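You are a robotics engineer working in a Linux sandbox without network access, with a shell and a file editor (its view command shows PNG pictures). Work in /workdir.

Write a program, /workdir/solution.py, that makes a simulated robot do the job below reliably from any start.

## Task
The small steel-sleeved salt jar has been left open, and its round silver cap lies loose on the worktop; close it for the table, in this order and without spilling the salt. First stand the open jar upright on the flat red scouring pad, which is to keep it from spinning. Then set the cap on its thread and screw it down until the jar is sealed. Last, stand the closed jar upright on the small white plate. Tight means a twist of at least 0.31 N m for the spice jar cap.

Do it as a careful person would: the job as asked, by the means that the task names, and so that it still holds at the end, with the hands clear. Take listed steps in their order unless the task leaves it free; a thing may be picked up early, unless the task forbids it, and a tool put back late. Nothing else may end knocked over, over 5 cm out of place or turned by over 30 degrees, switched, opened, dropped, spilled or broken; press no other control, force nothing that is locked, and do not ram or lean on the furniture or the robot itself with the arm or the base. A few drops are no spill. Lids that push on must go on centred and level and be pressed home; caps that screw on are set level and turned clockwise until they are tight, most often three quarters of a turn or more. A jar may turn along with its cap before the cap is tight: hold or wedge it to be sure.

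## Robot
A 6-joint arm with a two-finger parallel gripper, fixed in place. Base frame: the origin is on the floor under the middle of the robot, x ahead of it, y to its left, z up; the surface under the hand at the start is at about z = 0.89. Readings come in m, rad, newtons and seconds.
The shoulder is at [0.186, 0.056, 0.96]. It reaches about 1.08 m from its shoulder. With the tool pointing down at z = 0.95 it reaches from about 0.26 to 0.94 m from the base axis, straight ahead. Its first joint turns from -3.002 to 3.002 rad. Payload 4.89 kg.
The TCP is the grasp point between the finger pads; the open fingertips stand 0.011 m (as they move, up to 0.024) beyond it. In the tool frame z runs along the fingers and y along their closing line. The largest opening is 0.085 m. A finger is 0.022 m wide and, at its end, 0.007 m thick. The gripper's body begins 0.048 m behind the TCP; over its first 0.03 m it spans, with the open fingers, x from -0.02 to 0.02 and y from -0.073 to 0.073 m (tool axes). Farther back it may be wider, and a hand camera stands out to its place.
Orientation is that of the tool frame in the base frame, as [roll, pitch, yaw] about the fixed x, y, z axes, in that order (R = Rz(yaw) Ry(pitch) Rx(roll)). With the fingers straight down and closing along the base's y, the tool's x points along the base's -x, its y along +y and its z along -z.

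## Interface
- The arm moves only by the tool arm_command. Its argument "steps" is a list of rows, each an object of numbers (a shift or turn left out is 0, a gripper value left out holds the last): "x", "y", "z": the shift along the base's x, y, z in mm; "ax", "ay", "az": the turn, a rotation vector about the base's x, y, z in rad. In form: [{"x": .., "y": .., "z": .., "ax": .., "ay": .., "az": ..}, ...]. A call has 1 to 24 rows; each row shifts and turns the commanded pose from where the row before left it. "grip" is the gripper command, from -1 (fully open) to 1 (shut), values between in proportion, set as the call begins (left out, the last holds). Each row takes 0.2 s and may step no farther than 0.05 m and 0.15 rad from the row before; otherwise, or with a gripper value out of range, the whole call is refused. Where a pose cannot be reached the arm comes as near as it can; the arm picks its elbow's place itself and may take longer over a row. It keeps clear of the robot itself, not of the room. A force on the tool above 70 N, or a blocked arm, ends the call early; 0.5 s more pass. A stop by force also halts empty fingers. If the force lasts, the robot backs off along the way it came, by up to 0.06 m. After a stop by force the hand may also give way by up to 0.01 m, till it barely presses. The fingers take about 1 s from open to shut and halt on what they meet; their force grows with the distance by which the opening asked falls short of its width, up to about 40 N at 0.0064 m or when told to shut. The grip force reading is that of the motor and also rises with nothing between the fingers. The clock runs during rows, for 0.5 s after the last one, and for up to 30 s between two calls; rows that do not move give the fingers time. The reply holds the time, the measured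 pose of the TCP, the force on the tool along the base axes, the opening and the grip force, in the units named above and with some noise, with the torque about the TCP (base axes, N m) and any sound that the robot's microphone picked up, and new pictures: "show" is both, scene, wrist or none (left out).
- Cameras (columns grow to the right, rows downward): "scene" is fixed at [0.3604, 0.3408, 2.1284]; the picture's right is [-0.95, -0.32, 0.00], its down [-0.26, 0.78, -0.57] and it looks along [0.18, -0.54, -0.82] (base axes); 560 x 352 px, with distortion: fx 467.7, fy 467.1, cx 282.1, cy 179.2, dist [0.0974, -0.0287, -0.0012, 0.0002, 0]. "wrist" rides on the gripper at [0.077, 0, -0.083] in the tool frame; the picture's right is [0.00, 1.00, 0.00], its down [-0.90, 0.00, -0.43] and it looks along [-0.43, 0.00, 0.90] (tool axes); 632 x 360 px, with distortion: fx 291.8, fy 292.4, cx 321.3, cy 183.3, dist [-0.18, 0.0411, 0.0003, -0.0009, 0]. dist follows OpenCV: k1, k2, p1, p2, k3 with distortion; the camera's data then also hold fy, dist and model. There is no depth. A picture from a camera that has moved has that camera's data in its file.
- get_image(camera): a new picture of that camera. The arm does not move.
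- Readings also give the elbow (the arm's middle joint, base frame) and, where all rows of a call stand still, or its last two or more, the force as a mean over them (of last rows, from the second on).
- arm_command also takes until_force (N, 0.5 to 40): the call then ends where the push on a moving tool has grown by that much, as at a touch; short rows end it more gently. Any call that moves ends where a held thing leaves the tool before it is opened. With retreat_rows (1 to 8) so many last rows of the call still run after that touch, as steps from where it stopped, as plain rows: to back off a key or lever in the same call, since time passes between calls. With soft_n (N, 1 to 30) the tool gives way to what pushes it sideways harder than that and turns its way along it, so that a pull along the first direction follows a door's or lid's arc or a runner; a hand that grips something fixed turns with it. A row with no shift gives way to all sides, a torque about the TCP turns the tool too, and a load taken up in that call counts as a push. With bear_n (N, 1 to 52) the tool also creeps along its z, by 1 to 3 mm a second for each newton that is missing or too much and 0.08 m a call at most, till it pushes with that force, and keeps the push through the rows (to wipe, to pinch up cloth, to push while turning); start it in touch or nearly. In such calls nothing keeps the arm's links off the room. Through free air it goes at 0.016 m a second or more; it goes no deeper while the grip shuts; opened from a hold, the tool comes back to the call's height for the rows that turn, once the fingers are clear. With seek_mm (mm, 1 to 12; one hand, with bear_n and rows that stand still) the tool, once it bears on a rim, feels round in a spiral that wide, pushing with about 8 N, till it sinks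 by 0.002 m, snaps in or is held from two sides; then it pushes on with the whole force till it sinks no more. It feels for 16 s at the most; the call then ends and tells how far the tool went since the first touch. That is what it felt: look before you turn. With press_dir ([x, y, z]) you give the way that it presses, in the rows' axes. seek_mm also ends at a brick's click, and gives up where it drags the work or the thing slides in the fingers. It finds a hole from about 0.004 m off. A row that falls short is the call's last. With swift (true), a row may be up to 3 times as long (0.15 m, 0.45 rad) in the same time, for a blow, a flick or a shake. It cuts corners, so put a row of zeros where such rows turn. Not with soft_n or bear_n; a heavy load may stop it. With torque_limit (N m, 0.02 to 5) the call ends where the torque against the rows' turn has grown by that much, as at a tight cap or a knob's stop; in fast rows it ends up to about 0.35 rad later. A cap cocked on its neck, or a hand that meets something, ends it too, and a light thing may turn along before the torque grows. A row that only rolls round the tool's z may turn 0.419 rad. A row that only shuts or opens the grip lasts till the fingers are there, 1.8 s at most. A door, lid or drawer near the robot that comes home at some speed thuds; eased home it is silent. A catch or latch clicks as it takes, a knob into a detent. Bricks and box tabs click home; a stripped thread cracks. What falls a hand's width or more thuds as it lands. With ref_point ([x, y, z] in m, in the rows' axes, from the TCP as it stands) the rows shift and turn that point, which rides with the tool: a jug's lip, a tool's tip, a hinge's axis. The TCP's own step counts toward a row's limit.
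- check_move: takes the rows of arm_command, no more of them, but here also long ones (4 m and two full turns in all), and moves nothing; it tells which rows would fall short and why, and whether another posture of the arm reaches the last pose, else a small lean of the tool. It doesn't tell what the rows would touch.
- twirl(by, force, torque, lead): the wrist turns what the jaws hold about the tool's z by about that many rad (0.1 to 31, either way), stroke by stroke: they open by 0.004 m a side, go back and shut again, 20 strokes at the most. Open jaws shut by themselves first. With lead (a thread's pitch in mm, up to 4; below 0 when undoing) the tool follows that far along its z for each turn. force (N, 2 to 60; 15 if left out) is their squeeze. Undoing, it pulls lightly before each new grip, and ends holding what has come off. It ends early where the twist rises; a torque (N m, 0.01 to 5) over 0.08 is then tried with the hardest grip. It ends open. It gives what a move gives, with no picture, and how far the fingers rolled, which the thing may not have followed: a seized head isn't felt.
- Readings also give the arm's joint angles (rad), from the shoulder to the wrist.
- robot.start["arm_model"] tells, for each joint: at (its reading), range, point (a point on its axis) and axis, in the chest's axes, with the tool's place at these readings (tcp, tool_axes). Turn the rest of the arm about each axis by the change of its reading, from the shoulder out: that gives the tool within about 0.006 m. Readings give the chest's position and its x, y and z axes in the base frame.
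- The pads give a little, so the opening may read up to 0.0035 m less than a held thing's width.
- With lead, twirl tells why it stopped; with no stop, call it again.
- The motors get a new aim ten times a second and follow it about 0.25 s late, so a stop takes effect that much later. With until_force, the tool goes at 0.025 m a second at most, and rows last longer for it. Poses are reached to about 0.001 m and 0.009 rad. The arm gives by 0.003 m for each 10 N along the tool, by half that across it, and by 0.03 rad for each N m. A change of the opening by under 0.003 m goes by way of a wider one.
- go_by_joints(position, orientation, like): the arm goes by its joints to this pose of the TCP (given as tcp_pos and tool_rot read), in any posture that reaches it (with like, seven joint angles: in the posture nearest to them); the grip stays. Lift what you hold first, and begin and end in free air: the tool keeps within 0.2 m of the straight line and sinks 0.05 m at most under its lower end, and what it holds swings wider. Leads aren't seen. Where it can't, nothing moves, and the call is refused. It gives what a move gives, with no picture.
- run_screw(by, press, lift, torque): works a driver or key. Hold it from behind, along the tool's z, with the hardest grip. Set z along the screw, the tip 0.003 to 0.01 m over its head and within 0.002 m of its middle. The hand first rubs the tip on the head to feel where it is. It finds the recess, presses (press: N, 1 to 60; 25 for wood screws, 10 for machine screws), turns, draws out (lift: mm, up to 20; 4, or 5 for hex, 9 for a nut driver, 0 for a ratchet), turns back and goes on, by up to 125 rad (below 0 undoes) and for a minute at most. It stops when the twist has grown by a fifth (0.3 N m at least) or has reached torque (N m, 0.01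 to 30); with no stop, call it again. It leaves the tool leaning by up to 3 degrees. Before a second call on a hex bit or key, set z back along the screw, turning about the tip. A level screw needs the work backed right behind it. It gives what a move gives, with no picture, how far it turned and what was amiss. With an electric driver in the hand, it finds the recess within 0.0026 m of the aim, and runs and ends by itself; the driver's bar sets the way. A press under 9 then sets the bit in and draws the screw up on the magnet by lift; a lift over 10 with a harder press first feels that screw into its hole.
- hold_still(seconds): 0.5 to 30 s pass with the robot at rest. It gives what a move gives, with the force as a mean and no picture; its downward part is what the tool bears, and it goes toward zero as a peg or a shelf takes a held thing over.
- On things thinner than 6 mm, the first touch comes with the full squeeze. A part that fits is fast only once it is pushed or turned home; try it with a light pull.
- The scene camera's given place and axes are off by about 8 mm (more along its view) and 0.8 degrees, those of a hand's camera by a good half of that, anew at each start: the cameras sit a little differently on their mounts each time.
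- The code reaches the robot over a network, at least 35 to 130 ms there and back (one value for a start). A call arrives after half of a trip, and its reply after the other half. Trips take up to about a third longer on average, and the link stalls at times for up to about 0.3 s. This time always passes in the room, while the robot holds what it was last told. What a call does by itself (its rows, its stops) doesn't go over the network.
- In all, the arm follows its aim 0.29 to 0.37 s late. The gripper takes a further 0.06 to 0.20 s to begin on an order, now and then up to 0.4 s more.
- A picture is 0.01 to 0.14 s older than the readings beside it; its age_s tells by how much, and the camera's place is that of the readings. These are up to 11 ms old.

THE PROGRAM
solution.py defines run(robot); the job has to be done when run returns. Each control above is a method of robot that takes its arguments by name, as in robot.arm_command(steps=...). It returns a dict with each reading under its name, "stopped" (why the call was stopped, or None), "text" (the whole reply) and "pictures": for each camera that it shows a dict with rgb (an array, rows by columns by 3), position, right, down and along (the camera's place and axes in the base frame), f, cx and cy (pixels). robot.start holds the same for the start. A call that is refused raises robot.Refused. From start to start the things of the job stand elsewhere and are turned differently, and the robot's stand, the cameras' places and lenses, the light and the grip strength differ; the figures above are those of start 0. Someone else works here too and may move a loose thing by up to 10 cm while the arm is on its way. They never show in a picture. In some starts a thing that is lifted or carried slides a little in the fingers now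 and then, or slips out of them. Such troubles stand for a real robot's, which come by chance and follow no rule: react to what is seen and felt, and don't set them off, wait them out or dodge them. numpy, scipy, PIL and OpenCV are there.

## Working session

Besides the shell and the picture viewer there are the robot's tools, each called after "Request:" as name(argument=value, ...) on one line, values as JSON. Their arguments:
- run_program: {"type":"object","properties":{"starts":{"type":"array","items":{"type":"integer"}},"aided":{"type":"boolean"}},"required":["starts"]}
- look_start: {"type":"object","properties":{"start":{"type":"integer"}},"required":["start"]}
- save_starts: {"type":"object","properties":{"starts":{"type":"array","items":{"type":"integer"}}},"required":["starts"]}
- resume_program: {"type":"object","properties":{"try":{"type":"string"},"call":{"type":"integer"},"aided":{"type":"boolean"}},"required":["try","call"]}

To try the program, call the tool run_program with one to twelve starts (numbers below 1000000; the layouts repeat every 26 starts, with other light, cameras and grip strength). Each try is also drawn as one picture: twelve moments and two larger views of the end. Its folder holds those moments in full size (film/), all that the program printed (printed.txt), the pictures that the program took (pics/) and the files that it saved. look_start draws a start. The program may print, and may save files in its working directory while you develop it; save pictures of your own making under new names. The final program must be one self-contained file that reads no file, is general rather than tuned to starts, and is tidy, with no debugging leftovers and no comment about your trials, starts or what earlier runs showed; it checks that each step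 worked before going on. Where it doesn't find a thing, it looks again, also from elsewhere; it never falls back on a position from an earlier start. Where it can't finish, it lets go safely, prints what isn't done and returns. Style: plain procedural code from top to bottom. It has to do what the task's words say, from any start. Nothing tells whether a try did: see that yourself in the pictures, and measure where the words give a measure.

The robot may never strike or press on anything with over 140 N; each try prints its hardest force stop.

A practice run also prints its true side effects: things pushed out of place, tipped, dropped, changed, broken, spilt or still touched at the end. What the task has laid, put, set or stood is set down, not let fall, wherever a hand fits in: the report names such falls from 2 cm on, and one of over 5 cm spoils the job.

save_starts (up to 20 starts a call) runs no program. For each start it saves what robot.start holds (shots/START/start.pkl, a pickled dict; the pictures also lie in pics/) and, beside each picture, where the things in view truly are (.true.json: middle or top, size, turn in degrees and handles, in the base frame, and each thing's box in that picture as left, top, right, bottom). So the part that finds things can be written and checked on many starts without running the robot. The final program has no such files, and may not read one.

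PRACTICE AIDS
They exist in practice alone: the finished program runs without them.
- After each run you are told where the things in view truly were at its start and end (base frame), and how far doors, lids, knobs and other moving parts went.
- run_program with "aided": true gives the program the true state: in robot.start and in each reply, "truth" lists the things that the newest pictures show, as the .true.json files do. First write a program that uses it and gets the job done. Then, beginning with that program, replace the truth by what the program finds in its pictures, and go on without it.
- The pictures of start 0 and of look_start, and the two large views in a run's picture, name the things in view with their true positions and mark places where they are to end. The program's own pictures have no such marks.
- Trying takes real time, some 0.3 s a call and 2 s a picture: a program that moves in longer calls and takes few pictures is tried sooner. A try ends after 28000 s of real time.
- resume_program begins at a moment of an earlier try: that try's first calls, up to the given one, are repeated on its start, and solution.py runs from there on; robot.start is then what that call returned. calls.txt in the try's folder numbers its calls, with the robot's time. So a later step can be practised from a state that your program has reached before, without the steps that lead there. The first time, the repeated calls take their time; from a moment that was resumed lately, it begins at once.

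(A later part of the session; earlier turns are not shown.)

```bash
cd /workdir; for s in 1 7 4 21; do python3 - <<E
import json
T={}
for c in('scene','wrist'):
    for t in json.load(open(f'shots/$s/pics/000_{c}.true.json'))['things']: T[t['name']]=t
print($s)
for t in T.values(): print('  ',{k:v for k,v in t.items() if k!='box'})
E
done
```

```text
1
   {'name': 'rock salt jar', 'centre': [0.907, -0.091, 0.938], 'size': [0.052, 0.052, 0.096], 'yaw': 92.0, 'tilt': 0, 'foot_top_z': [0.89, 0.986]}
   {'name': 'scouring pad', 'centre': [0.598, -0.296, 0.895], 'size': [0.15, 0.1, 0.009], 'yaw': 175.0, 'tilt': 0, 'foot_top_z': [0.89, 0.899]}
   {'name': 'side plate', 'centre': [0.414, -0.532, 0.9], 'size': [0.18, 0.177, 0.02], 'yaw': -15.0, 'tilt': 0, 'foot_top_z': [0.89, 0.91]}
   {'name': 'wide turner', 'centre': [0.796, -0.244, 1.32], 'size': [0.116, 0.008, 0.266], 'yaw': -38.0, 'tilt': 0, 'foot_top_z': [1.187, 1.453]}
   {'name': 'narrow turner', 'centre': [0.794, -0.199, 1.327], 'size': [0.062, 0.009, 0.252], 'yaw': -38.0, 'tilt': 0, 'foot_top_z': [1.201, 1.453]}
   {'name': 'wooden spatula', 'centre': [0.795, -0.295, 1.285], 'size': [0.055, 0.007, 0.335], 'yaw': -38.0, 'tilt': 0, 'foot_top_z': [1.117, 1.452]}
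   {'name': 'palm scrubber', 'centre': [0.804, -0.363, 1.352], 'size': [0.042, 0.031, 0.194], 'yaw': -150.0, 'tilt': 0, 'foot_top_z': [1.255, 1.449]}
   {'name': 'serving spoon', 'centre': [0.796, -0.151, 1.323], 'size': [0.058, 0.016, 0.262], 'yaw': -38.0, 'tilt': 0, 'foot_top_z': [1.192, 1.454]}
   {'name': 'spice jar cap', 'centre': [0.54, -0.13, 0.897], 'size': [0.05, 0.05, 0.015], 'yaw': -90.0, 'tilt': 0, 'foot_top_z': [0.89, 0.905]}
   {'name': 'ladle', 'centre': [0.793, -0.114, 1.326], 'size': [0.076, 0.034, 0.255], 'yaw': -38.0, 'tilt': 0, 'foot_top_z': [1.199, 1.454]}
   {'name': 'cotton glove', 'centre': [0.785, -0.434, 1.342], 'corners': [[0.825, -0.459, 1.366], [0.741, -0.384, 1.346], [0.731, -0.392, 1.335], [0.815, -0.477, 1.265]], 'top_z': 1.437, 'own_corners': [[0.731, -0.384, 1.339], [0.747, -0.415, 1.267], [0.822, -0.476, 1.265], [0.811, -0.447, 1.436]], 'lies_open': 0.22}
7
   {'name': 'rock salt jar', 'centre': [0.69, -0.674, 0.938], 'size': [0.052, 0.052, 0.096], 'yaw': 101.0, 'tilt': 0, 'foot_top_z': [0.89, 0.986]}
   {'name': 'scouring pad', 'centre': [0.309, -0.556, 0.895], 'size': [0.15, 0.1, 0.009], 'yaw': 73.0, 'tilt': 0, 'foot_top_z': [0.89, 0.899]}
   {'name': 'side plate', 'centre': [0.176, -0.876, 0.9], 'size': [0.18, 0.177, 0.02], 'yaw': -21.0, 'tilt': 0, 'foot_top_z': [0.89, 0.91]}
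   {'name': 'ladle', 'centre': [0.551, -0.571, 1.326], 'size': [0.076, 0.034, 0.255], 'yaw': -83.0, 'tilt': 0, 'foot_top_z': [1.199, 1.454]}
   {'name': 'mug', 'centre': [0.566, -0.325, 0.937], 'size': [0.116, 0.078, 0.095], 'yaw': 65.0, 'tilt': 0, 'foot_top_z': [0.89, 0.985], 'handles': [[0.588, -0.277, 0.945]]}
   {'name': 'serving spoon', 'centre': [0.527, -0.599, 1.323], 'size': [0.058, 0.016, 0.262], 'yaw': -83.0, 'tilt': 0, 'foot_top_z': [1.192, 1.454]}
   {'name': 'narrow turner', 'centre': [0.492, -0.632, 1.327], 'size': [0.062, 0.009, 0.252], 'yaw': -83.0, 'tilt': 0, 'foot_top_z': [1.201, 1.453]}
   {'name': 'wide turner', 'centre': [0.461, -0.665, 1.32], 'size': [0.116, 0.008, 0.266], 'yaw': -83.0, 'tilt': 0, 'foot_top_z': [1.187, 1.453]}
   {'name': 'spice jar cap', 'centre': [0.361, -0.403, 0.897], 'size': [0.05, 0.05, 0.015], 'yaw': -135.0, 'tilt': 0, 'foot_top_z': [0.89, 0.905]}
   {'name': 'cereal bowl', 'centre': [0.714, -0.191, 0.921], 'size': [0.13, 0.128, 0.062], 'yaw': -135.0, 'tilt': 0, 'foot_top_z': [0.89, 0.952]}
   {'name': 'tumbler', 'centre': [0.728, -0.332, 0.936], 'size': [0.08, 0.078, 0.092], 'yaw': -135.0, 'tilt': 0, 'foot_top_z': [0.89, 0.982]}
   {'name': 'wooden spatula', 'centre': [0.424, -0.7, 1.285], 'size': [0.055, 0.007, 0.335], 'yaw': -83.0, 'tilt': 0, 'foot_top_z': [1.117, 1.452]}
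   {'name': 'sesame pinch pot', 'centre': [0.686, -0.459, 0.913], 'size': [0.07, 0.067, 0.045], 'yaw': -135.0, 'tilt': 0, 'foot_top_z': [0.89, 0.935]}
4
   {'name': 'rock salt jar', 'centre': [0.908, -0.046, 0.938], 'size': [0.052, 0.052, 0.096], 'yaw': -65.0, 'tilt': 0, 'foot_top_z': [0.89, 0.986]}
   {'name': 'scouring pad', 'centre': [0.75, -0.185, 0.895], 'size': [0.15, 0.1, 0.009], 'yaw': 165.0, 'tilt': 0, 'foot_top_z': [0.89, 0.899]}
   {'name': 'side plate', 'centre': [0.429, -0.462, 0.9], 'size': [0.18, 0.177, 0.02], 'yaw': 128.0, 'tilt': 0, 'foot_top_z': [0.89, 0.91]}
   {'name': 'narrow turner', 'centre': [0.794, -0.149, 1.327], 'size': [0.062, 0.009, 0.252], 'yaw': -38.0, 'tilt': 0, 'foot_top_z': [1.201, 1.453]}
   {'name': 'serving spoon', 'centre': [0.796, -0.101, 1.323], 'size': [0.058, 0.016, 0.262], 'yaw': -38.0, 'tilt': 0, 'foot_top_z': [1.192, 1.454]}
   {'name': 'wide turner', 'centre': [0.796, -0.194, 1.32], 'size': [0.116, 0.008, 0.266], 'yaw': -38.0, 'tilt': 0, 'foot_top_z': [1.187, 1.453]}
   {'name': 'ladle', 'centre': [0.793, -0.064, 1.326], 'size': [0.076, 0.034, 0.255], 'yaw': -38.0, 'tilt': 0, 'foot_top_z': [1.199, 1.454]}
   {'name': 'wooden spatula', 'centre': [0.795, -0.245, 1.285], 'size': [0.055, 0.007, 0.335], 'yaw': -38.0, 'tilt': 0, 'foot_top_z': [1.117, 1.452]}
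   {'name': 'spice jar cap', 'centre': [0.54, -0.08, 0.897], 'size': [0.05, 0.05, 0.015], 'yaw': -90.0, 'tilt': 0, 'foot_top_z': [0.89, 0.905]}
   {'name': 'palm scrubber', 'centre': [0.804, -0.313, 1.352], 'size': [0.042, 0.031, 0.194], 'yaw': -150.0, 'tilt': 0, 'foot_top_z': [1.255, 1.449]}
   {'name': 'cotton glove', 'centre': [0.785, -0.384, 1.342], 'corners': [[0.825, -0.409, 1.366], [0.741, -0.334, 1.346], [0.731, -0.342, 1.335], [0.815, -0.427, 1.265]], 'top_z': 1.437, 'own_corners': [[0.731, -0.334, 1.339], [0.747, -0.365, 1.267], [0.822, -0.426, 1.265], [0.811, -0.397, 1.436]], 'lies_open': 0.22}
21
   {'name': 'rock salt jar', 'centre': [0.947, -0.023, 0.938], 'size': [0.052, 0.052, 0.096], 'yaw': 148.0, 'tilt': 0, 'foot_top_z': [0.89, 0.986]}
   {'name': 'scouring pad', 'centre': [0.749, -0.055, 0.895], 'size': [0.15, 0.1, 0.009], 'yaw': 81.0, 'tilt': 0, 'foot_top_z': [0.89, 0.899]}
   {'name': 'side plate', 'centre': [0.687, -0.526, 0.9], 'size': [0.18, 0.177, 0.02], 'yaw': 47.0, 'tilt': 0, 'foot_top_z': [0.89, 0.91]}
   {'name': 'palm scrubber', 'centre': [0.854, -0.313, 1.352], 'size': [0.042, 0.031, 0.194], 'yaw': -150.0, 'tilt': 0, 'foot_top_z': [1.255, 1.449]}
   {'name': 'wooden spatula', 'centre': [0.845, -0.245, 1.285], 'size': [0.055, 0.007, 0.335], 'yaw': -38.0, 'tilt': 0, 'foot_top_z': [1.117, 1.452]}
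   {'name': 'cotton glove', 'centre': [0.835, -0.384, 1.342], 'corners': [[0.875, -0.409, 1.366], [0.791, -0.333, 1.346], [0.781, -0.342, 1.335], [0.865, -0.427, 1.265]], 'top_z': 1.437, 'own_corners': [[0.781, -0.334, 1.339], [0.797, -0.365, 1.267], [0.872, -0.426, 1.265], [0.861, -0.397, 1.436]], 'lies_open': 0.22}
   {'name': 'spice jar cap', 'centre': [0.59, -0.08, 0.897], 'size': [0.05, 0.05, 0.015], 'yaw': -90.0, 'tilt': 0, 'foot_top_z': [0.89, 0.905]}
   {'name': 'wide turner', 'centre': [0.846, -0.194, 1.32], 'size': [0.116, 0.008, 0.266], 'yaw': -38.0, 'tilt': 0, 'foot_top_z': [1.187, 1.453]}
```

```bash
cd /workdir; cat > dev/zoom.py <<'E'
import pickle, cv2, numpy as np
out=[]
for s,box in[(3,(400,0,560,160)),(4,(250,0,410,160)),(1,(170,0,330,160)),(5,(80,150,240,310))]:
    d=pickle.load(open(f'shots/{s}/start.pkl','rb'))
    a=d['pictures']['scene']['rgb'][box[1]:box[3],box[0]:box[2],::-1]
    out.append(cv2.resize(a,None,fx=3,fy=3,interpolation=cv2.INTER_CUBIC))
o2=[]
for s,box in[(4,(20,120,180,280)),(3,(50,160,210,320)),(2,(320,80,480,240)),(14,(20,120,180,280))]:
    d=pickle.load(open(f'shots/{s}/start.pkl','rb'))
    a=d['pictures']['scene']['rgb'][box[1]:box[3],box[0]:box[2],::-1]
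    o2.append(cv2.resize(a,None,fx=3,fy=3,interpolation=cv2.INTER_CUBIC))
cv2.imwrite('dev/z.jpg',np.vstack([np.hstack(out),np.hstack(o2)]))
E
python3 dev/zoom.py
cat > dev/world.py <<'E'
import pickle, json, numpy as np
# put all layouts in the frame of start 1
ref={}
def things(s):
    T={}
    for c in('scene','wrist'):
        for t in json.load(open(f'shots/{s}/pics/000_{c}.true.json'))['things']: T[t['name']]=t
    return T
ref={n:t for n,t in things(1).items()}
fixed=['spice jar cap','ladle','serving spoon','narrow turner','wide turner','mug','cereal bowl']
for it in range(2):
  for s in range(26):
    T=things(s)
    c=[n for n in fixed if n in T and n in ref]
    if not c:
        if it: print(s,'?',[ (n,T[n]['centre'][:2]) for n in ('rock salt jar','scouring pad','side plate')])
        continue
    n=c[0]; a=np.radians(ref[n]['yaw']-T[n]['yaw']); R=np.array([[np.cos(a),-np.sin(a)],[np.sin(a),np.cos(a)]])
    t=np.array(ref[n]['centre'][:2])-R@T[n]['centre'][:2]
    for m in T:
        if m not in ref:
            ref[m]=dict(T[m]); ref[m]['centre']=list(R@T[m]['centre'][:2]+t)+[T[m]['centre'][2]]; ref[m]['yaw']=T[m].get('yaw',0)+np.degrees(a)
    if it: print(s,'base',t.round(3),round(np.degrees(a)),*[(R@T[m]['centre'][:2]+t).round(3) for m in('rock salt jar','scouring pad','side plate')],T['scouring pad']['yaw']+round(np.degrees(a)))
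for n,t in ref.items(): print(n,np.round(t['centre'],3),t.get('size'),t.get('foot_top_z'))
E
python3 dev/world.py
```

```text
0 ? [('rock salt jar', [0.947, -0.09]), ('scouring pad', [0.709, -0.354]), ('side plate', [0.442, -0.584])]
1 base [0. 0.] 0 [ 0.907 -0.091] [ 0.598 -0.296] [ 0.414 -0.532] 175.0
2 base [-0.05 -0.05] 0 [ 0.898 -0.064] [ 0.411 -0.199] [ 0.623 -0.433] -67.0
3 ? [('rock salt jar', [0.936, -0.07]), ('scouring pad', [0.441, -0.284]), ('side plate', [0.767, -0.571])]
4 base [ 0.   -0.05] 0 [ 0.908 -0.096] [ 0.75  -0.235] [ 0.429 -0.512] 165.0
5 base [0.   0.05] 0 [ 0.885 -0.093] [ 0.421 -0.265] [ 0.597 -0.563] 70.0
6 base [-0.05  0.05] 0 [ 0.886 -0.098] [ 0.406 -0.271] [ 0.465 -0.525] -8.0
7 base [-0.  -0.1] 45 [ 0.964 -0.089] [ 0.611 -0.275] [ 0.744 -0.595] 118.0
8 base [ 0.   -0.05] 0 [ 0.948 -0.114] [ 0.648 -0.387] [ 0.746 -0.601] -23.0
9 base [-0.05  0.  ] 0 [ 0.969 -0.105] [ 0.373 -0.173] [ 0.64  -0.538] 47.0
10 base [0. 0.] 0 [ 0.937 -0.096] [ 0.724 -0.427] [ 0.481 -0.491] -17.0
11 base [-0.05 -0.05] 0 [ 0.961 -0.059] [ 0.693 -0.173] [ 0.627 -0.623] -12.0
12 base [0. 0.] 0 [ 0.907 -0.086] [ 0.71  -0.176] [ 0.673 -0.535] -3.0
13 base [ 0.   -0.05] 0 [ 0.885 -0.088] [ 0.556 -0.238] [ 0.489 -0.519] 175.0
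14 base [0. 0.] 0 [ 0.894 -0.072] [ 0.674 -0.284] [ 0.727 -0.572] 19.0
15 base [-0.05  0.  ] 0 [ 0.906 -0.061] [ 0.702 -0.184] [ 0.478 -0.589] -52.0
16 base [0.   0.05] 0 [ 0.894 -0.107] [ 0.752 -0.186] [ 0.389 -0.566] -54.0
17 base [0.   0.05] 0 [ 0.904 -0.099] [ 0.684 -0.264] [ 0.614 -0.58 ] 132.0
18 ? [('rock salt jar', [0.915, -0.141]), ('scouring pad', [0.463, -0.358]), ('side plate', [0.587, -0.576])]
19 ? [('rock salt jar', [0.884, -0.155]), ('scouring pad', [0.394, -0.301]), ('side plate', [0.53, -0.649])]
20 base [-0.05 -0.05] 0 [ 0.954 -0.078] [ 0.373 -0.298] [ 0.654 -0.565] 19.0
21 base [-0.05 -0.05] 0 [ 0.897 -0.073] [ 0.699 -0.105] [ 0.637 -0.576] 81.0
22 base [-0.05  0.  ] 0 [ 0.916 -0.097] [ 0.488 -0.333] [ 0.412 -0.516] 11.0
23 base [0. 0.] 0 [ 0.869 -0.097] [ 0.442 -0.304] [ 0.382 -0.561] 14.0
24 base [0.   0.05] 0 [ 0.876 -0.058] [ 0.382 -0.356] [ 0.609 -0.486] 55.0
25 base [ 0. -0.] 0 [ 0.941 -0.08 ] [ 0.542 -0.318] [ 0.613 -0.582] -31.0
rock salt jar [ 0.907 -0.091  0.938] [0.052, 0.052, 0.096] [0.89, 0.986]
scouring pad [ 0.598 -0.296  0.895] [0.15, 0.1, 0.009] [0.89, 0.899]
side plate [ 0.414 -0.532  0.9  ] [0.18, 0.177, 0.02] [0.89, 0.91]
wide turner [ 0.796 -0.244  1.32 ] [0.116, 0.008, 0.266] [1.187, 1.453]
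narrow turner [ 0.794 -0.199  1.327] [0.062, 0.009, 0.252] [1.201, 1.453]
wooden spatula [ 0.795 -0.295  1.285] [0.055, 0.007, 0.335] [1.117, 1.452]
palm scrubber [ 0.804 -0.363  1.352] [0.042, 0.031, 0.194] [1.255, 1.449]
serving spoon [ 0.796 -0.151  1.323] [0.058, 0.016, 0.262] [1.192, 1.454]
spice jar cap [ 0.54  -0.13   0.897] [0.05, 0.05, 0.015] [0.89, 0.905]
ladle [ 0.793 -0.114  1.326] [0.076, 0.034, 0.255] [1.199, 1.454]
cotton glove [ 0.785 -0.434  1.342] None None
mug [0.63  0.07  0.937] [0.116, 0.078, 0.095] [0.89, 0.985]
cereal bowl [0.64  0.27  0.921] [0.13, 0.128, 0.062] [0.89, 0.952]
tumbler [0.749 0.18  0.936] [0.08, 0.078, 0.092] [0.89, 0.982]
sesame pinch pot [0.809 0.06  0.913] [0.07, 0.067, 0.045] [0.89, 0.935]
kitchen scale tare button [0.604 0.405 0.909] None None
rubber glove [ 0.79  -0.55   1.285] None None
pepper mill head [ 0.94  -0.238  1.053] None None
measuring jug [0.9   0.2   0.962] [0.173, 0.12, 0.145] [0.89, 1.035]
pepper pinch pot [0.93  0.025 0.913] [0.07, 0.067, 0.045] [0.89, 0.935]
```

View /workdir/dev/z.jpg

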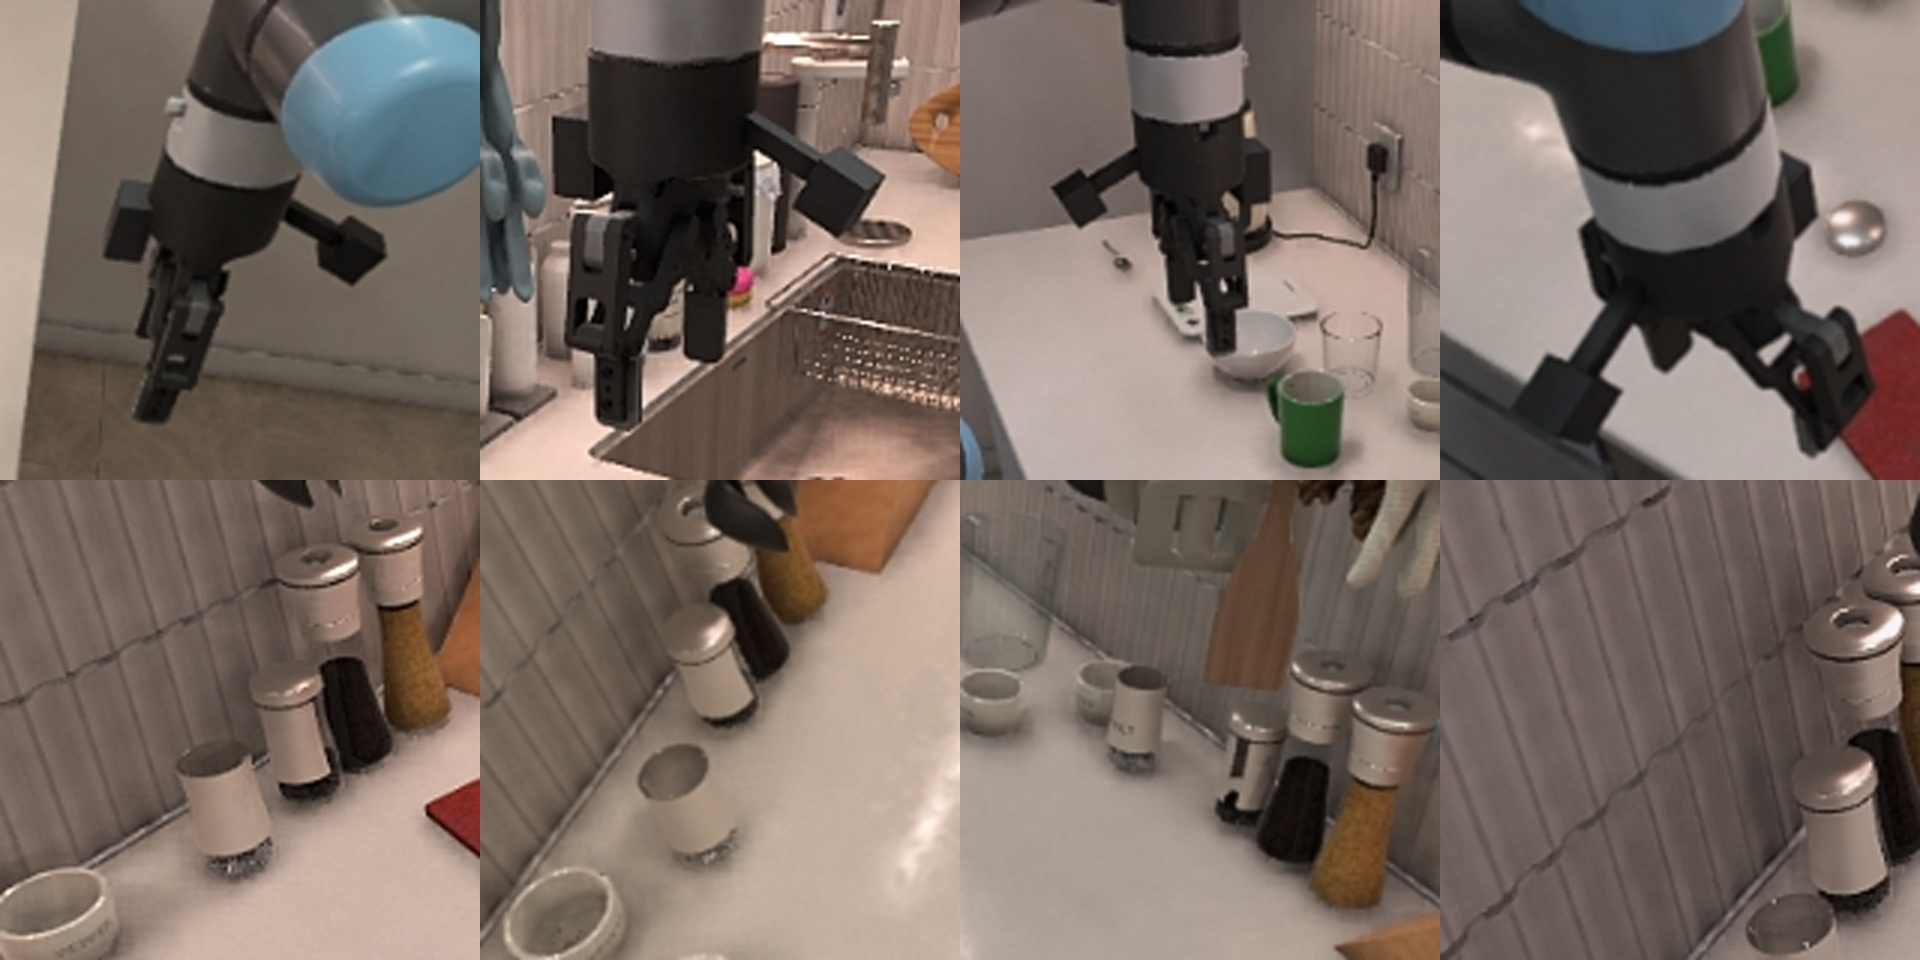

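```bash
cd /workdir; cat > dev/lib.py <<'E'
import numpy as np, cv2, pickle, json
from scipy.spatial.transform import Rotation as Rot

def rot_of(r): return Rot.from_euler('xyz', r['tool_rot']).as_matrix()
def tool_axes(heading, dip):
    """fingers point along heading, dip below the horizontal; camera underneath"""
    z = np.array([np.cos(heading)*np.cos(dip), np.sin(heading)*np.cos(dip), -np.sin(dip)])
    y = np.array([-np.sin(heading), np.cos(heading), 0.0])
    return np.column_stack([np.cross(y, z), y, z])
def rows_to(p0,R0,p1,R1,step=0.04,turn=0.12):
    d=np.array(p1)-p0; w=Rot.from_matrix(R1@R0.T).as_rotvec()
    n=max(1,int(np.ceil(max(np.linalg.norm(d)/step,np.linalg.norm(w)/turn))))
    return [dict(x=float(d[0]*1000/n),y=float(d[1]*1000/n),z=float(d[2]*1000/n),ax=float(w[0]/n),ay=float(w[1]/n),az=float(w[2]/n))]*n
class S: last=None; n=0
def brief(r):
    print({k:r[k] for k in('time_s','tcp_pos','tool_rot','ft_force','wrist_torque','opening','grasp_force','joint angles','stopped')})
    extra=[l for l in r['text'].split('\n') if not l.startswith(('time_s','tcp_pos','tool_rot','ft_force','wrist_torque','opening','grasp_force','joint angles','elbow','chest'))]
    if extra: print('    ',extra)
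def go(robot,p,R=None,step=0.04,turn=0.12,**k):
    r=S.last or robot.start
    R0=rot_of(r)
    rows=rows_to(np.array(r['tcp_pos']),R0,p,R0 if R is None else R,step,turn)
    for i in range(0,len(rows),24):
        r=robot.arm_command(steps=rows[i:i+24],**k); S.last=r; brief(r)
        if r['stopped']: break
    return r
def call(f,**k):
    r=f(**k); S.last=r; brief(r); return r
def snap(robot,tag,cam='wrist'):
    r=robot.get_image(camera=cam)
    pickle.dump(dict(pic=r['pictures'][cam],truth=r.get('truth'),last={k:v for k,v in (S.last or robot.start).items() if k not in('pictures',)}),open(f'{tag}.pkl','wb'))
    return r
def truth(r,name):
    for t in r.get('truth') or []:
        if t['name']==name: return t
E
cat > dev/e1.py <<'E'
def run(robot):
    s=robot.start
    print(type(s['truth']), s['truth'])
    jar=np.array(truth(s,'rock salt jar')['centre'])
    h=np.arctan2(jar[1],jar[0])
    u=np.array([np.cos(h),np.sin(h),0])
    print(robot.check_move(steps=rows_to(np.array(s['tcp_pos']),rot_of(s),[0.6,-0.1,1.1],tool_axes(h,np.radians(55)),1,3)))
    go(robot,[jar[0]-0.33*u[0],jar[1]-0.33*u[1],1.12],tool_axes(h,np.radians(60)))
    r=snap(robot,'a'); print(r.keys()); print(r['text']); snap(robot,'as','scene')
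    go(robot,[jar[0]-0.2*u[0],jar[1]-0.2*u[1],1.02],tool_axes(h,np.radians(50)))
    snap(robot,'b'); snap(robot,'bs','scene')
    go(robot,[jar[0]-0.12*u[0],jar[1]-0.12*u[1],0.96],tool_axes(h,np.radians(36)))
    snap(robot,'c'); snap(robot,'cs','scene')
    go(robot,[jar[0]-0.06*u[0],jar[1]-0.06*u[1],0.955],tool_axes(h,np.radians(36)))
    snap(robot,'d'); snap(robot,'ds','scene')
    go(robot,[jar[0],jar[1],0.955],tool_axes(h,np.radians(36)),step=0.02)
    snap(robot,'e'); snap(robot,'es','scene')
    call(robot.arm_command,steps=[{}],grip=1)
    snap(robot,'f')
    go(robot,[jar[0],jar[1],0.97],step=0.01)
    call(robot.hold_still,seconds=0.5)
    snap(robot,'g')
    go(robot,[jar[0]-0.2*u[0],jar[1]-0.2*u[1],0.97],step=0.02)
    snap(robot,'h'); snap(robot,'hs','scene')
E
cat dev/lib.py dev/e1.py > solution.py
```

```text
(no output)
```

Request:
run_program(starts=[1], aided=true)

```text
start 1: the program ran to its end; ended at 17 s after 24 calls; force stops 0; side effects: shaker is still touched; picture: runs/004_start1/film.png
truly, at the start (base frame, m): rock salt jar middle [0.907, -0.091, 0.938], turned 92.0 degrees; scouring pad middle [0.598, -0.296, 0.895], turned 175.0 degrees; side plate middle [0.414, -0.532, 0.9], turned -15.0 degrees; wide turner middle [0.796, -0.244, 1.32], turned -38.0 degrees; narrow turner middle [0.794, -0.199, 1.327], turned -38.0 degrees; wooden spatula middle [0.795, -0.295, 1.285], turned -38.0 degrees; palm scrubber middle [0.786, -0.332, 1.36], turned -150.0 degrees; serving spoon middle [0.796, -0.151, 1.323], turned -38.0 degrees; spice jar cap middle [0.54, -0.13, 0.897], turned -90.0 degrees; ladle middle [0.793, -0.114, 1.326], turned -38.0 degrees; palm scrubber middle [0.804, -0.363, 1.352], turned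 -150.0 degrees; cotton glove middle [0.785, -0.434, 1.342], its own corners [[0.731, -0.384, 1.339], [0.747, -0.415, 1.267], [0.822, -0.476, 1.265], [0.811, -0.447, 1.436]], 22% lying open
truly, at the end (base frame, m): rock salt jar middle [0.708, -0.071, 0.953], turned 93.0 degrees; scouring pad middle [0.598, -0.296, 0.895], turned 175.0 degrees; side plate middle [0.414, -0.532, 0.9], turned -15.0 degrees; mug middle [0.63, 0.07, 0.937], turned 110.0 degrees; sesame pinch pot middle [0.81, 0.06, 0.913], turned -90.0 degrees; spice jar cap middle [0.54, -0.13, 0.897], turned -90.0 degrees; pepper pinch pot middle [0.93, 0.025, 0.913], turned -90.0 degrees; spice jar cap middle [0.933, -0.183, 0.994], turned -90.0 degrees; peppercorn jar middle [0.933, -0.183, 0.938], turned -90.0 degrees; tumbler middle [0.75, 0.18, 0.936], turned -90.0 degrees; pepper mill middle [0.94, -0.238, 0.959], turned -90.0 degrees; pepper mill head middle [0.94, -0.238, 1.053], turned to 0.0 degrees (shut 0.0, open 360.0); measuring jug middle [0.9, 0.2, 0.962], turned 90.0 degrees; sesame mill middle [0.94, -0.307, 0.959], turned -90.0 degrees; sesame mill head middle [0.94, -0.307, 1.053], turned to -0.0 degrees (shut 0.0, open 360.0); ladle middle [0.793, -0.114, 1.326], turned -38.0 degrees
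truly, parts that move: pepper mill head turns from 0 (shut) to 360 (open) degrees: 0 at the start, 0 to 0 on the way, 0 at the end; sesame mill head turns from 0 (shut) to 360 (open) degrees: -0 at the start, -0 to -0 on the way, -0 at the end
urn about the tool's z of: [3.142, -2.793]"]
{'time_s': 5.7, 'tcp_pos': [0.7875, -0.0799, 0.9601], 'tool_rot': [-3.14, 0.941, 3.039], 'ft_force': [-0.4, -0.2, 0.2], 'wrist_torque': [0.01, -0.01, 0.02], 'opening': 0.0852, 'grasp_force': 0.1, 'joint angles': [-0.363, 0.524, 0.0, 1.939, 3.388, 1.361, -0.157], 'stopped': None}
     ["joints allow a turn about the tool's z of: [3.142, -2.793]"]
{'time_s': 7.1, 'tcp_pos': [0.8471, -0.0848, 0.9562], 'tool_rot': [-3.142, 0.942, 3.047], 'ft_force': [-0.7, -0.3, 0.3], 'wrist_torque': [-0.03, 0.01, 0.01], 'opening': 0.0852, 'grasp_force': 0.0, 'joint angles': [-0.339, 0.632, 0.0, 1.751, 3.311, 1.375, -0.145], 'stopped': None}
     ["joints allow a turn about the tool's z of: [3.142, -2.793]"]
{'time_s': 8.8, 'tcp_pos': [0.9072, -0.0894, 0.9544], 'tool_rot': [-3.136, 0.948, 3.042], 'ft_force': [-1.3, -0.6, 0.9], 'wrist_torque': [-0.01, -0.02, 0.03], 'opening': 0.0852, 'grasp_force': 0.1, 'joint angles': [-0.311, 0.744, 0.0, 1.546, 3.229, 1.405, -0.124], 'stopped': None}
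     ["joints allow a turn about the tool's z of: [3.142, -2.793]"]
{'time_s': 11.3, 'tcp_pos': [0.907, -0.0896, 0.9544], 'tool_rot': [-3.136, 0.949, 3.042], 'ft_force': [0.2, 0.4, -0.2], 'wrist_torque': [-0.03, 0.01, 0.04], 'opening': 0.0481, 'grasp_force': 41.5, 'joint angles': [-0.311, 0.744, 0.0, 1.548, 3.231, 1.405, -0.124], 'stopped': None}
     ['mean force: [-0.22, -0.05, 0.05]', "joints allow a turn about the tool's z of: [3.142, -2.793]"]
{'time_s': 12.4, 'tcp_pos': [0.9069, -0.0908, 0.9696], 'tool_rot': [-3.136, 0.949, 3.042], 'ft_force': [-0.1, 0.3, -1.5], 'wrist_torque': [0.01, -0.01, -0.01], 'opening': 0.0481, 'grasp_force': 41.3, 'joint angles': [-0.312, 0.719, 0.0, 1.543, 3.201, 1.403, -0.126], 'stopped': None}
     ["joints allow a turn about the tool's z of: [3.142, -2.793]"]
{'time_s': 13.5, 'tcp_pos': [0.9069, -0.0908, 0.9696], 'tool_rot': [-3.136, 0.949, 3.042], 'ft_force': [-0.8, -0.2, -1.5], 'wrist_torque': [0.0, 0.0, 0.0], 'opening': 0.0481, 'grasp_force': 41.6, 'joint angles': [-0.312, 0.719, 0.0, 1.543, 3.201, 1.403, -0.126], 'stopped': None}
     ['mean force: [-0.19, 0.24, -1.7]']
{'time_s': 16.3, 'tcp_pos': [0.7079, -0.071, 0.9697], 'tool_rot': [-3.136, 0.949, 3.042], 'ft_force': [-0.4, 0.3, -1.5], 'wrist_torque': [-0.03, 0.04, -0.02], 'opening': 0.0481, 'grasp_force': 41.6, 'joint angles': [-0.41, 0.375, 0.0, 2.173, 3.477, 1.326, -0.183], 'stopped': None}
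     ["joints allow a turn about the tool's z of: [3.142, -2.793]"]
```

```bash
cd /workdir; ls -R runs/004_start1 | head -70 | tr '\n' ' '; head -c 3500 runs/004_start1/printed.txt | tail -c 1700; cat > dev/mk.py <<'E'
import sys,pickle,cv2,numpy as np
out=sys.argv[1]; cols=int(sys.argv[2]); ims=[]
for f in sys.argv[3:]:
    if f.endswith('.pkl'): a=pickle.load(open(f,'rb'))['pic']['rgb'][:,:,::-1]
    else: a=cv2.imread(f)
    b=np.zeros((360,632,3),np.uint8); 
    if a.shape[0]>360 or a.shape[1]>632: 
        k=min(360/a.shape[0],632/a.shape[1]); a=cv2.resize(a,None,fx=k,fy=k,interpolation=cv2.INTER_AREA)[:360,:632]
    b[:a.shape[0],:a.shape[1]]=a
    cv2.putText(b,'/'.join(f.split('/')[-3:])[-40:],(3,14),0,0.45,(0,0,255),1)
    ims.append(b)
while len(ims)%cols: ims.append(np.zeros_like(ims[0]))
cv2.imwrite(out,np.vstack([np.hstack(ims[i:i+cols]) for i in range(0,len(ims),cols)]),[1,92])
E
cd runs/004_start1; python3 ../../dev/mk.py ../../dev/z.jpg 3 a.pkl b.pkl c.pkl d.pkl e.pkl f.pkl h.pkl es.pkl hs.pkl
```

```text
runs/004_start1: a.pkl as.pkl b.pkl bs.pkl c.pkl calls.txt cs.pkl d.pkl ds.pkl e.pkl es.pkl f.pkl film film.png g.pkl h.pkl hs.pkl pics printed.txt solution.py  runs/004_start1/film: 00_0s.png 01_3s.png 02_3s.png 03_4s.png 04_6s.png 05_7s.png 06_7s.png 07_9s.png 08_16s.png 09_17s.png 10_17s.png 11_17s.png  runs/004_start1/pics: 000_scene.json 000_scene.png 000_wrist.json 000_wrist.png 003_wrist.json 003_wrist.png 004_scene.json 004_scene.png 006_wrist.json 006_wrist.png 007_scene.json 007_scene.png 009_wrist.json 009_wrist.png 010_scene.json 010_scene.png 012_wrist.json 012_wrist.png 013_scene.json 013_scene.png 015_wrist.json 015_wrist.png 016_scene.json 016_scene.png 018_wrist.json 018_wrist.png 021_wrist.json 021_wrist.png 024_wrist.json 024_wrist.png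 025_scene.json 025_scene.png  [[0.731, -0.384, 1.339], [0.747, -0.415, 1.267], [0.822, -0.476, 1.265], [0.811, -0.447, 1.436]], 'lies_open': 0.22}]
{'stopped': None, 'text': 'every row is in reach', 'every row is in reach': '', 'truth': [{'name': 'rock salt jar', 'centre': [0.907, -0.091, 0.938], 'size': [0.052, 0.052, 0.096], 'yaw': 92.0, 'tilt': 0, 'foot_top_z': [0.89, 0.986]}, {'name': 'scouring pad', 'centre': [0.598, -0.296, 0.895], 'size': [0.15, 0.1, 0.009], 'yaw': 175.0, 'tilt': 0, 'foot_top_z': [0.89, 0.899]}, {'name': 'side plate', 'centre': [0.414, -0.532, 0.9], 'size': [0.18, 0.177, 0.02], 'yaw': -15.0, 'tilt': 0, 'foot_top_z': [0.89, 0.91]}, {'name': 'wide turner', 'centre': [0.796, -0.244, 1.32], 'size': [0.116, 0.008, 0.266], 'yaw': -38.0, 'tilt': 0, 'foot_top_z': [1.187, 1.453]}, {'name': 'narrow turner', 'centre': [0.794, -0.199, 1.327], 'size': [0.062, 0.009, 0.252], 'yaw': -38.0, 'tilt': 0, 'foot_top_z': [1.201, 1.453]}, {'name': 'wooden spatula', 'centre': [0.795, -0.295, 1.285], 'size': [0.055, 0.007, 0.335], 'yaw': -38.0, 'tilt': 0, 'foot_top_z': [1.117, 1.452]}, {'name': 'palm scrubber', 'centre': [0.786, -0.332, 1.36], 'size': [0.042, 0.031, 0.179], 'yaw': -150.0, 'tilt': 0, 'foot_top_z': [1.27, 1.449]}, {'name': 'serving spoon', 'centre': [0.796, -0.151, 1.323], 'size': [0.058, 0.016, 0.262], 'yaw': -38.0, 'tilt': 0, 'foot_top_z': [1.192, 1.454]}, {'name': 'spice jar cap', 'centre': [0.54, -0.13, 0.897], 'size': [0.05, 0.05, 0.015], 'yaw': -90.0, 'tilt': 0, 'foot_top_z': [0.89, 0.905]}, {'name': 'ladle', 'centre': [0.793, -0.114, 1.326], 'size': [0.076, 0.034, 0.255], 'yaw': -38.0, 'tilt': 0, 'foot_top_z': [1.199, 1.454]}, {'name': 'palm scrubber', 'centre': [0.804, -0.363, 1
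```

View /workdir/dev/z.jpg

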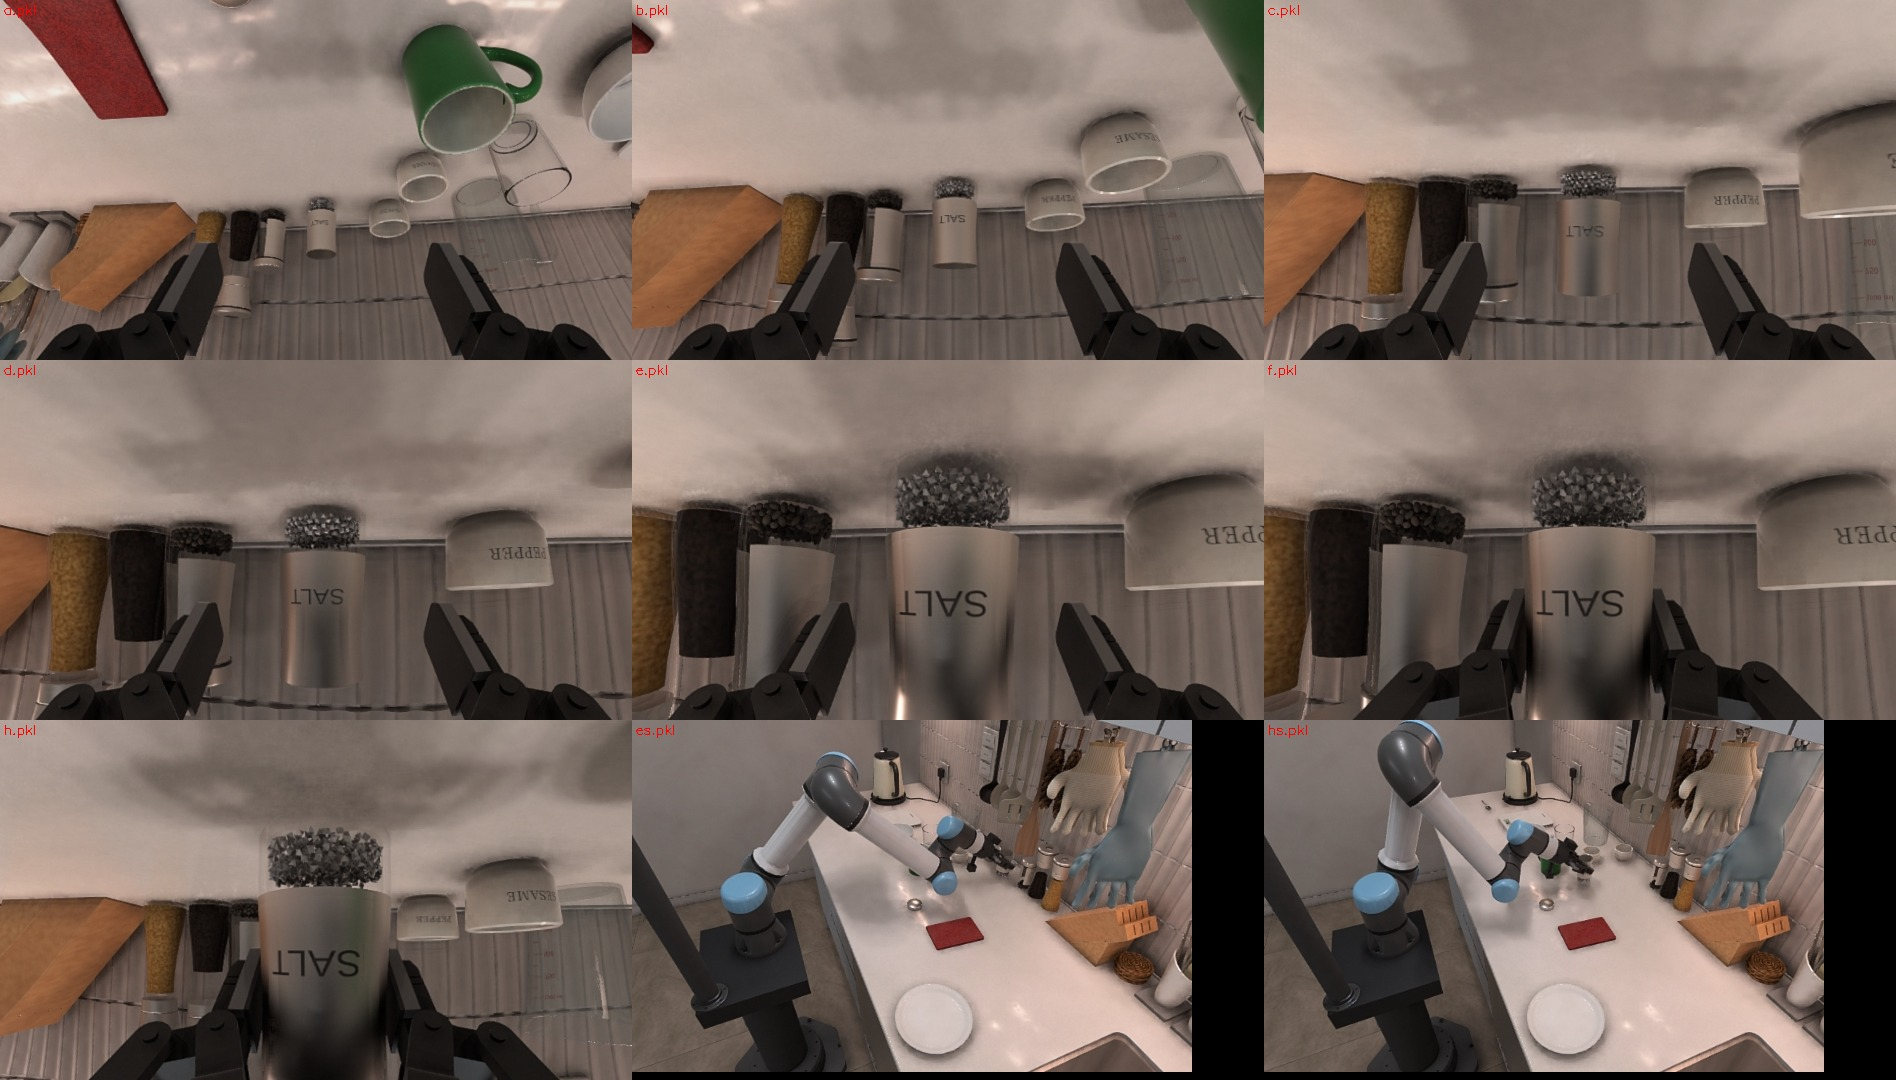

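```bash
cd /workdir; cat > dev/kin.py <<'E'
import numpy as np
from lib import tool_axes
B=np.array([0.06,0,0.96])
def ik(p,R,base=(0,0,0)):
    """returns joint points; base=(x,y,yaw) of robot in world"""
    c,s=np.cos(base[2]),np.sin(base[2])
    O=np.array([base[0]+0.06*c,base[1]+0.06*s,0.96])
    z=R[:,2]; w2=p-0.242*z
    d=w2-O; r=np.hypot(d[0],d[1])
    if r<0.134: return None
    q1=np.arctan2(d[1],d[0])-np.arcsin(0.134/r)
    u=np.array([np.cos(q1),np.sin(q1),0]); n=np.array([-u[1],u[0],0])
    a=np.cross(z,n); a/=np.linalg.norm(a)       # wrist-2 axis, outward for tool down
    w1=w2-0.1*a; f=w1-0.127*n
    x,h=(f-O)@u,f[2]-O[2]; D=np.hypot(x,h)
    ce=(D*D-0.425**2-0.392**2)/(2*0.425*0.392)
    if abs(ce)>1: return None
    q4=np.arccos(ce); al=np.arctan2(h,x)+np.arctan2(0.392*np.sin(q4),0.425+0.392*ce)
    e=O+0.425*(np.cos(al)*u+np.sin(al)*np.array([0,0,1]))+0.007*n
    q2=np.pi/2-al
    pa=np.arctan2(a[2],a@u); q5=pa+q2+q4
    q6=np.arccos(np.clip(z@n,-1,1))
    return dict(q=np.array([q1-base[2],q2,q4,q5,q6]),e=e,f=f,w1=w1,w2=w2,a=a,n=n,z=z)
def seg(a,b,r,k=6): return [(*(a+(b-a)*t),r) for t in np.linspace(0,1,k)]
def spheres(p,R,half,base=(0,0,0)):
    K=ik(p,R,base)
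    if K is None: return None,None
    n,a,z=K['n'],K['a'],K['z']
    P={'fore':seg(K['e'],K['f'],0.04,14),'w1':seg(K['f']-0.02*n,K['w1'],0.043),'w2':seg(K['w1']-0.02*a,K['w2'],0.043),'w3':seg(K['w2']-0.02*z,p-0.1*z,0.042,10)}
    T=lambda x,y,zz:p+R@np.array([x,y,zz])
    dz=np.sqrt(0.0575**2-(0.037-(0.0427-half))**2)-0.044
    g=[]
    for sg in(-1,1):
        for x in(-0.007,0,0.007):
            g+=seg(T(x,sg*(half+0.004),0.007+dz),T(x,sg*(half+0.007),-0.024+dz),0.004)
        for x in(-0.008,0,0.008):
            g+=seg(T(x,sg*(half+0.008),-0.031+dz),T(x,sg*(half+0.0255),-0.04+dz),0.006,4)
            g+=seg(T(x,sg*(half+0.0255),-0.04+dz),T(x,sg*0.062,-0.084),0.006)
    P['fing']=g
    P['cam']=[(*T(0.08,0,-0.092),0.024)]
    P['box']=[(*T(-0.045,0,-0.10),0.022)]
    return {k:np.array(v) for k,v in P.items()},K
OBS={'pcorn':(0.933,-0.183,0.026,0.89,1.001),'pmill':(0.94,-0.238,0.03,0.89,1.08),'smill':(0.94,-0.307,0.03,0.89,1.08),
'ppot':(0.93,0.025,0.035,0.89,0.935),'spot':(0.81,0.06,0.035,0.89,0.935),'mug':(0.636,0.052,0.04,0.89,0.985),'mugh':(0.612,0.115,0.012,0.9,0.975),'tumb':(0.75,0.18,0.04,0.89,0.982),'jug':(0.9,0.19,0.06,0.89,1.035),'bowl':(0.64,0.27,0.065,0.89,0.952)}
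def plank(name,x,y,w,t,z0):
    for i,s in enumerate(np.linspace(-(w-t)/2,(w-t)/2,5)):
        OBS[f'{name}{i}']=(x+s*np.cos(np.radians(-38)),y+s*np.sin(np.radians(-38)),t/2,z0,1.46)
plank('wt',0.796,-0.244,0.116,0.008,1.187); plank('nt',0.794,-0.199,0.062,0.009,1.201); plank('ws',0.795,-0.295,0.055,0.007,1.117); plank('ss',0.796,-0.151,0.058,0.016,1.192); plank('la',0.793,-0.114,0.076,0.034,1.199)
OBS['scr']=(0.786,-0.332,0.021,1.27,1.46); OBS['cg']=(0.785,-0.434,0.06,1.26,1.46); OBS['rg']=(0.79,-0.55,0.06,1.1,1.46)
ON=list(OBS); OA=np.array([OBS[k] for k in ON])
def clear(P):
    best=(9,None,None)
    for k,S in P.items():
        dr=np.hypot(S[:,None,0]-OA[None,:,0],S[:,None,1]-OA[None,:,1])-OA[None,:,2]
        dz=np.maximum(OA[None,:,3]-S[:,None,2],S[:,None,2]-OA[None,:,4])
        d=np.where((dr>0)&(dz>0),np.hypot(dr,dz),np.maximum(dr,dz))-S[:,None,3]
        i=np.unravel_index(d.argmin(),d.shape)
        if d[i]<best[0]: best=(d[i],k,ON[i[1]])
        t=(S[:,2]-S[:,3]).min()-0.89
        if t<best[0]: best=(t,k,'top')
    return best
if __name__=='__main__':
    print(ik(np.array([0.9072,-0.0894,0.9544]),tool_axes(-0.1,np.radians(35.7)))['q'])
    jars=[(0.948,-0.114,0,-0.05),(0.969,-0.105,-0.05,0),(0.937,-0.096,0,0),(0.894,-0.107,0,0.05),(0.961,-0.059,-0.05,-0.05),(0.869,-0.097,0,0),(0.876,-0.058,0,0.05),(0.906,-0.061,-0.05,0)]
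    for dip,zz in((36,0.962),(42,0.966),(48,0.968)):
      print('dip',dip)
      for x,y,bx,by in jars:
        row=[]
        for h in(0,-10,-20,-30,-40,-50):
            R=tool_axes(np.radians(h),np.radians(dip)); u=np.array([np.cos(np.radians(h)),np.sin(np.radians(h)),0])
            w=(9,0,0)
            for back,up,half in((0,0,0.032),(0.02,0,0.032),(0.04,0.01,0.032),(0.08,0.02,0.032),(0,0.015,0.026),(0.05,0.02,0.026)):
                P,K=spheres(np.array([x,y,zz+up])-(back+0.003)*u,R,half,(bx,by,0))
                w=min(w,clear(P) if P else (-1,'ik','ik'))
            row.append(f'{w[0]*1000:4.0f} {w[1]:4s}/{w[2]:5s}')
        print(x,y,' | '.join(row))
E
cd dev; python3 kin.py
```

```text
[-0.3125874   0.74232346  1.5473144   3.22652335  1.39860538]
dip 36
0.948 -0.114  -17 fing/pcorn |   -6 fing/pcorn |    3 fing/pcorn |   -7 w2  /mug   |   -3 w2  /mug   |    7 fing/pcorn
0.969 -0.105  -12 fing/pcorn |   -6 fing/pcorn |    0 w2  /mug   |   -3 w2  /mug   |    7 w2  /mug   |    1 cam /ppot 
0.937 -0.096    4 fing/pcorn |   13 w2  /mug   |  -11 w2  /mug   |  -18 w2  /mug   |  -11 w2  /mug   |    2 cam /spot 
0.894 -0.107   18 fing/pcorn |   17 w2  /mug   |  -12 w2  /mug   |  -20 w2  /mug   |  -17 w2  /mug   |  -11 w2  /mug  
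0.961 -0.059   16 fing/ppot  |   -4 w2  /mug   |  -15 w2  /mug   |  -10 w2  /mug   |   -3 cam /spot  |   -2 cam /ppot 
0.869 -0.097   37 cam /top   |   18 w2  /mug   |   -8 w2  /mug   |  -19 w2  /mug   |  -15 w2  /mug   |   -9 w2  /mug  
0.876 -0.058   10 w2  /mug   |  -15 w2  /mug   |  -21 w2  /mug   |  -19 w2  /mug   |  -16 w2  /mug   |   -8 cam /spot 
0.906 -0.061   15 w2  /mug   |  -13 w2  /mug   |  -20 w2  /mug   |  -18 w2  /mug   |  -13 w2  /mug   |   -8 cam /spot 
dip 42
0.948 -0.114  -15 fing/pcorn |   -9 fing/pcorn |    2 fing/pcorn |    3 fing/pcorn |    4 fing/pcorn |    7 fing/pcorn
0.969 -0.105  -12 fing/pcorn |   -6 fing/pcorn |   -0 fing/pcorn |    9 fing/pcorn |   18 fing/pcorn |   14 cam /ppot 
0.937 -0.096    3 fing/pcorn |   12 fing/pcorn |   18 w2  /mug   |   15 w2  /mug   |   21 cam /spot  |   15 cam /spot 
0.894 -0.107   18 fing/pcorn |   21 fing/pcorn |   16 w2  /mug   |   12 w2  /mug   |   15 w2  /mug   |   16 cam /spot 
0.961 -0.059    9 w3  /la0   |   18 fing/ppot  |   17 w2  /mug   |   14 cam /spot  |   11 cam /spot  |   13 cam /ppot 
0.869 -0.097   42 fing/pcorn |   34 w2  /mug   |   17 w2  /mug   |    9 cam /mug   |   14 cam /mug   |   16 cam /spot 
0.876 -0.058   27 w2  /mug   |   13 w2  /mug   |   -2 cam /mug   |   -1 cam /mug   |   12 cam /spot  |    9 cam /spot 
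0.906 -0.061   21 fing/ppot  |   14 w2  /mug   |   11 w2  /mug   |   14 w2  /mug   |    9 cam /spot  |    9 cam /spot 
dip 48
0.948 -0.114  -21 w3  /la0   |  -21 w3  /la0   |   -4 w3  /la0   |    3 fing/pcorn |    4 fing/pcorn |    7 fing/pcorn
0.969 -0.105  -21 w3  /la0   |  -16 w3  /la0   |   -1 fing/pcorn |    7 fing/pcorn |   17 fing/pcorn |   19 fing/pcorn
0.937 -0.096  -21 w3  /la0   |  -11 w3  /la0   |   12 w3  /la0   |   20 fing/pcorn |   23 fing/pcorn |   27 fing/pcorn
0.894 -0.107    4 w2  /la0   |    6 w2  /la0   |   15 w2  /la0   |   30 w2  /la0   |   35 fing/pcorn |   29 cam /spot 
0.961 -0.059   -9 w3  /la0   |   18 w3  /la0   |   20 fing/ppot  |   22 fing/ppot  |   24 fing/ppot  |   26 fing/ppot 
0.869 -0.097   23 w2  /la0   |   27 w2  /la0   |   28 cam /mug   |   14 cam /mug   |   19 cam /mug   |   29 cam /spot 
0.876 -0.058   28 w2  /la0   |   24 cam /mug   |    5 cam /mug   |    6 cam /mug   |   26 cam /spot  |   23 cam /tumb 
0.906 -0.061    8 w2  /la0   |   22 fing/ppot  |   22 fing/ppot  |   20 fing/ppot  |   19 fing/ppot  |   19 fing/ppot 
```

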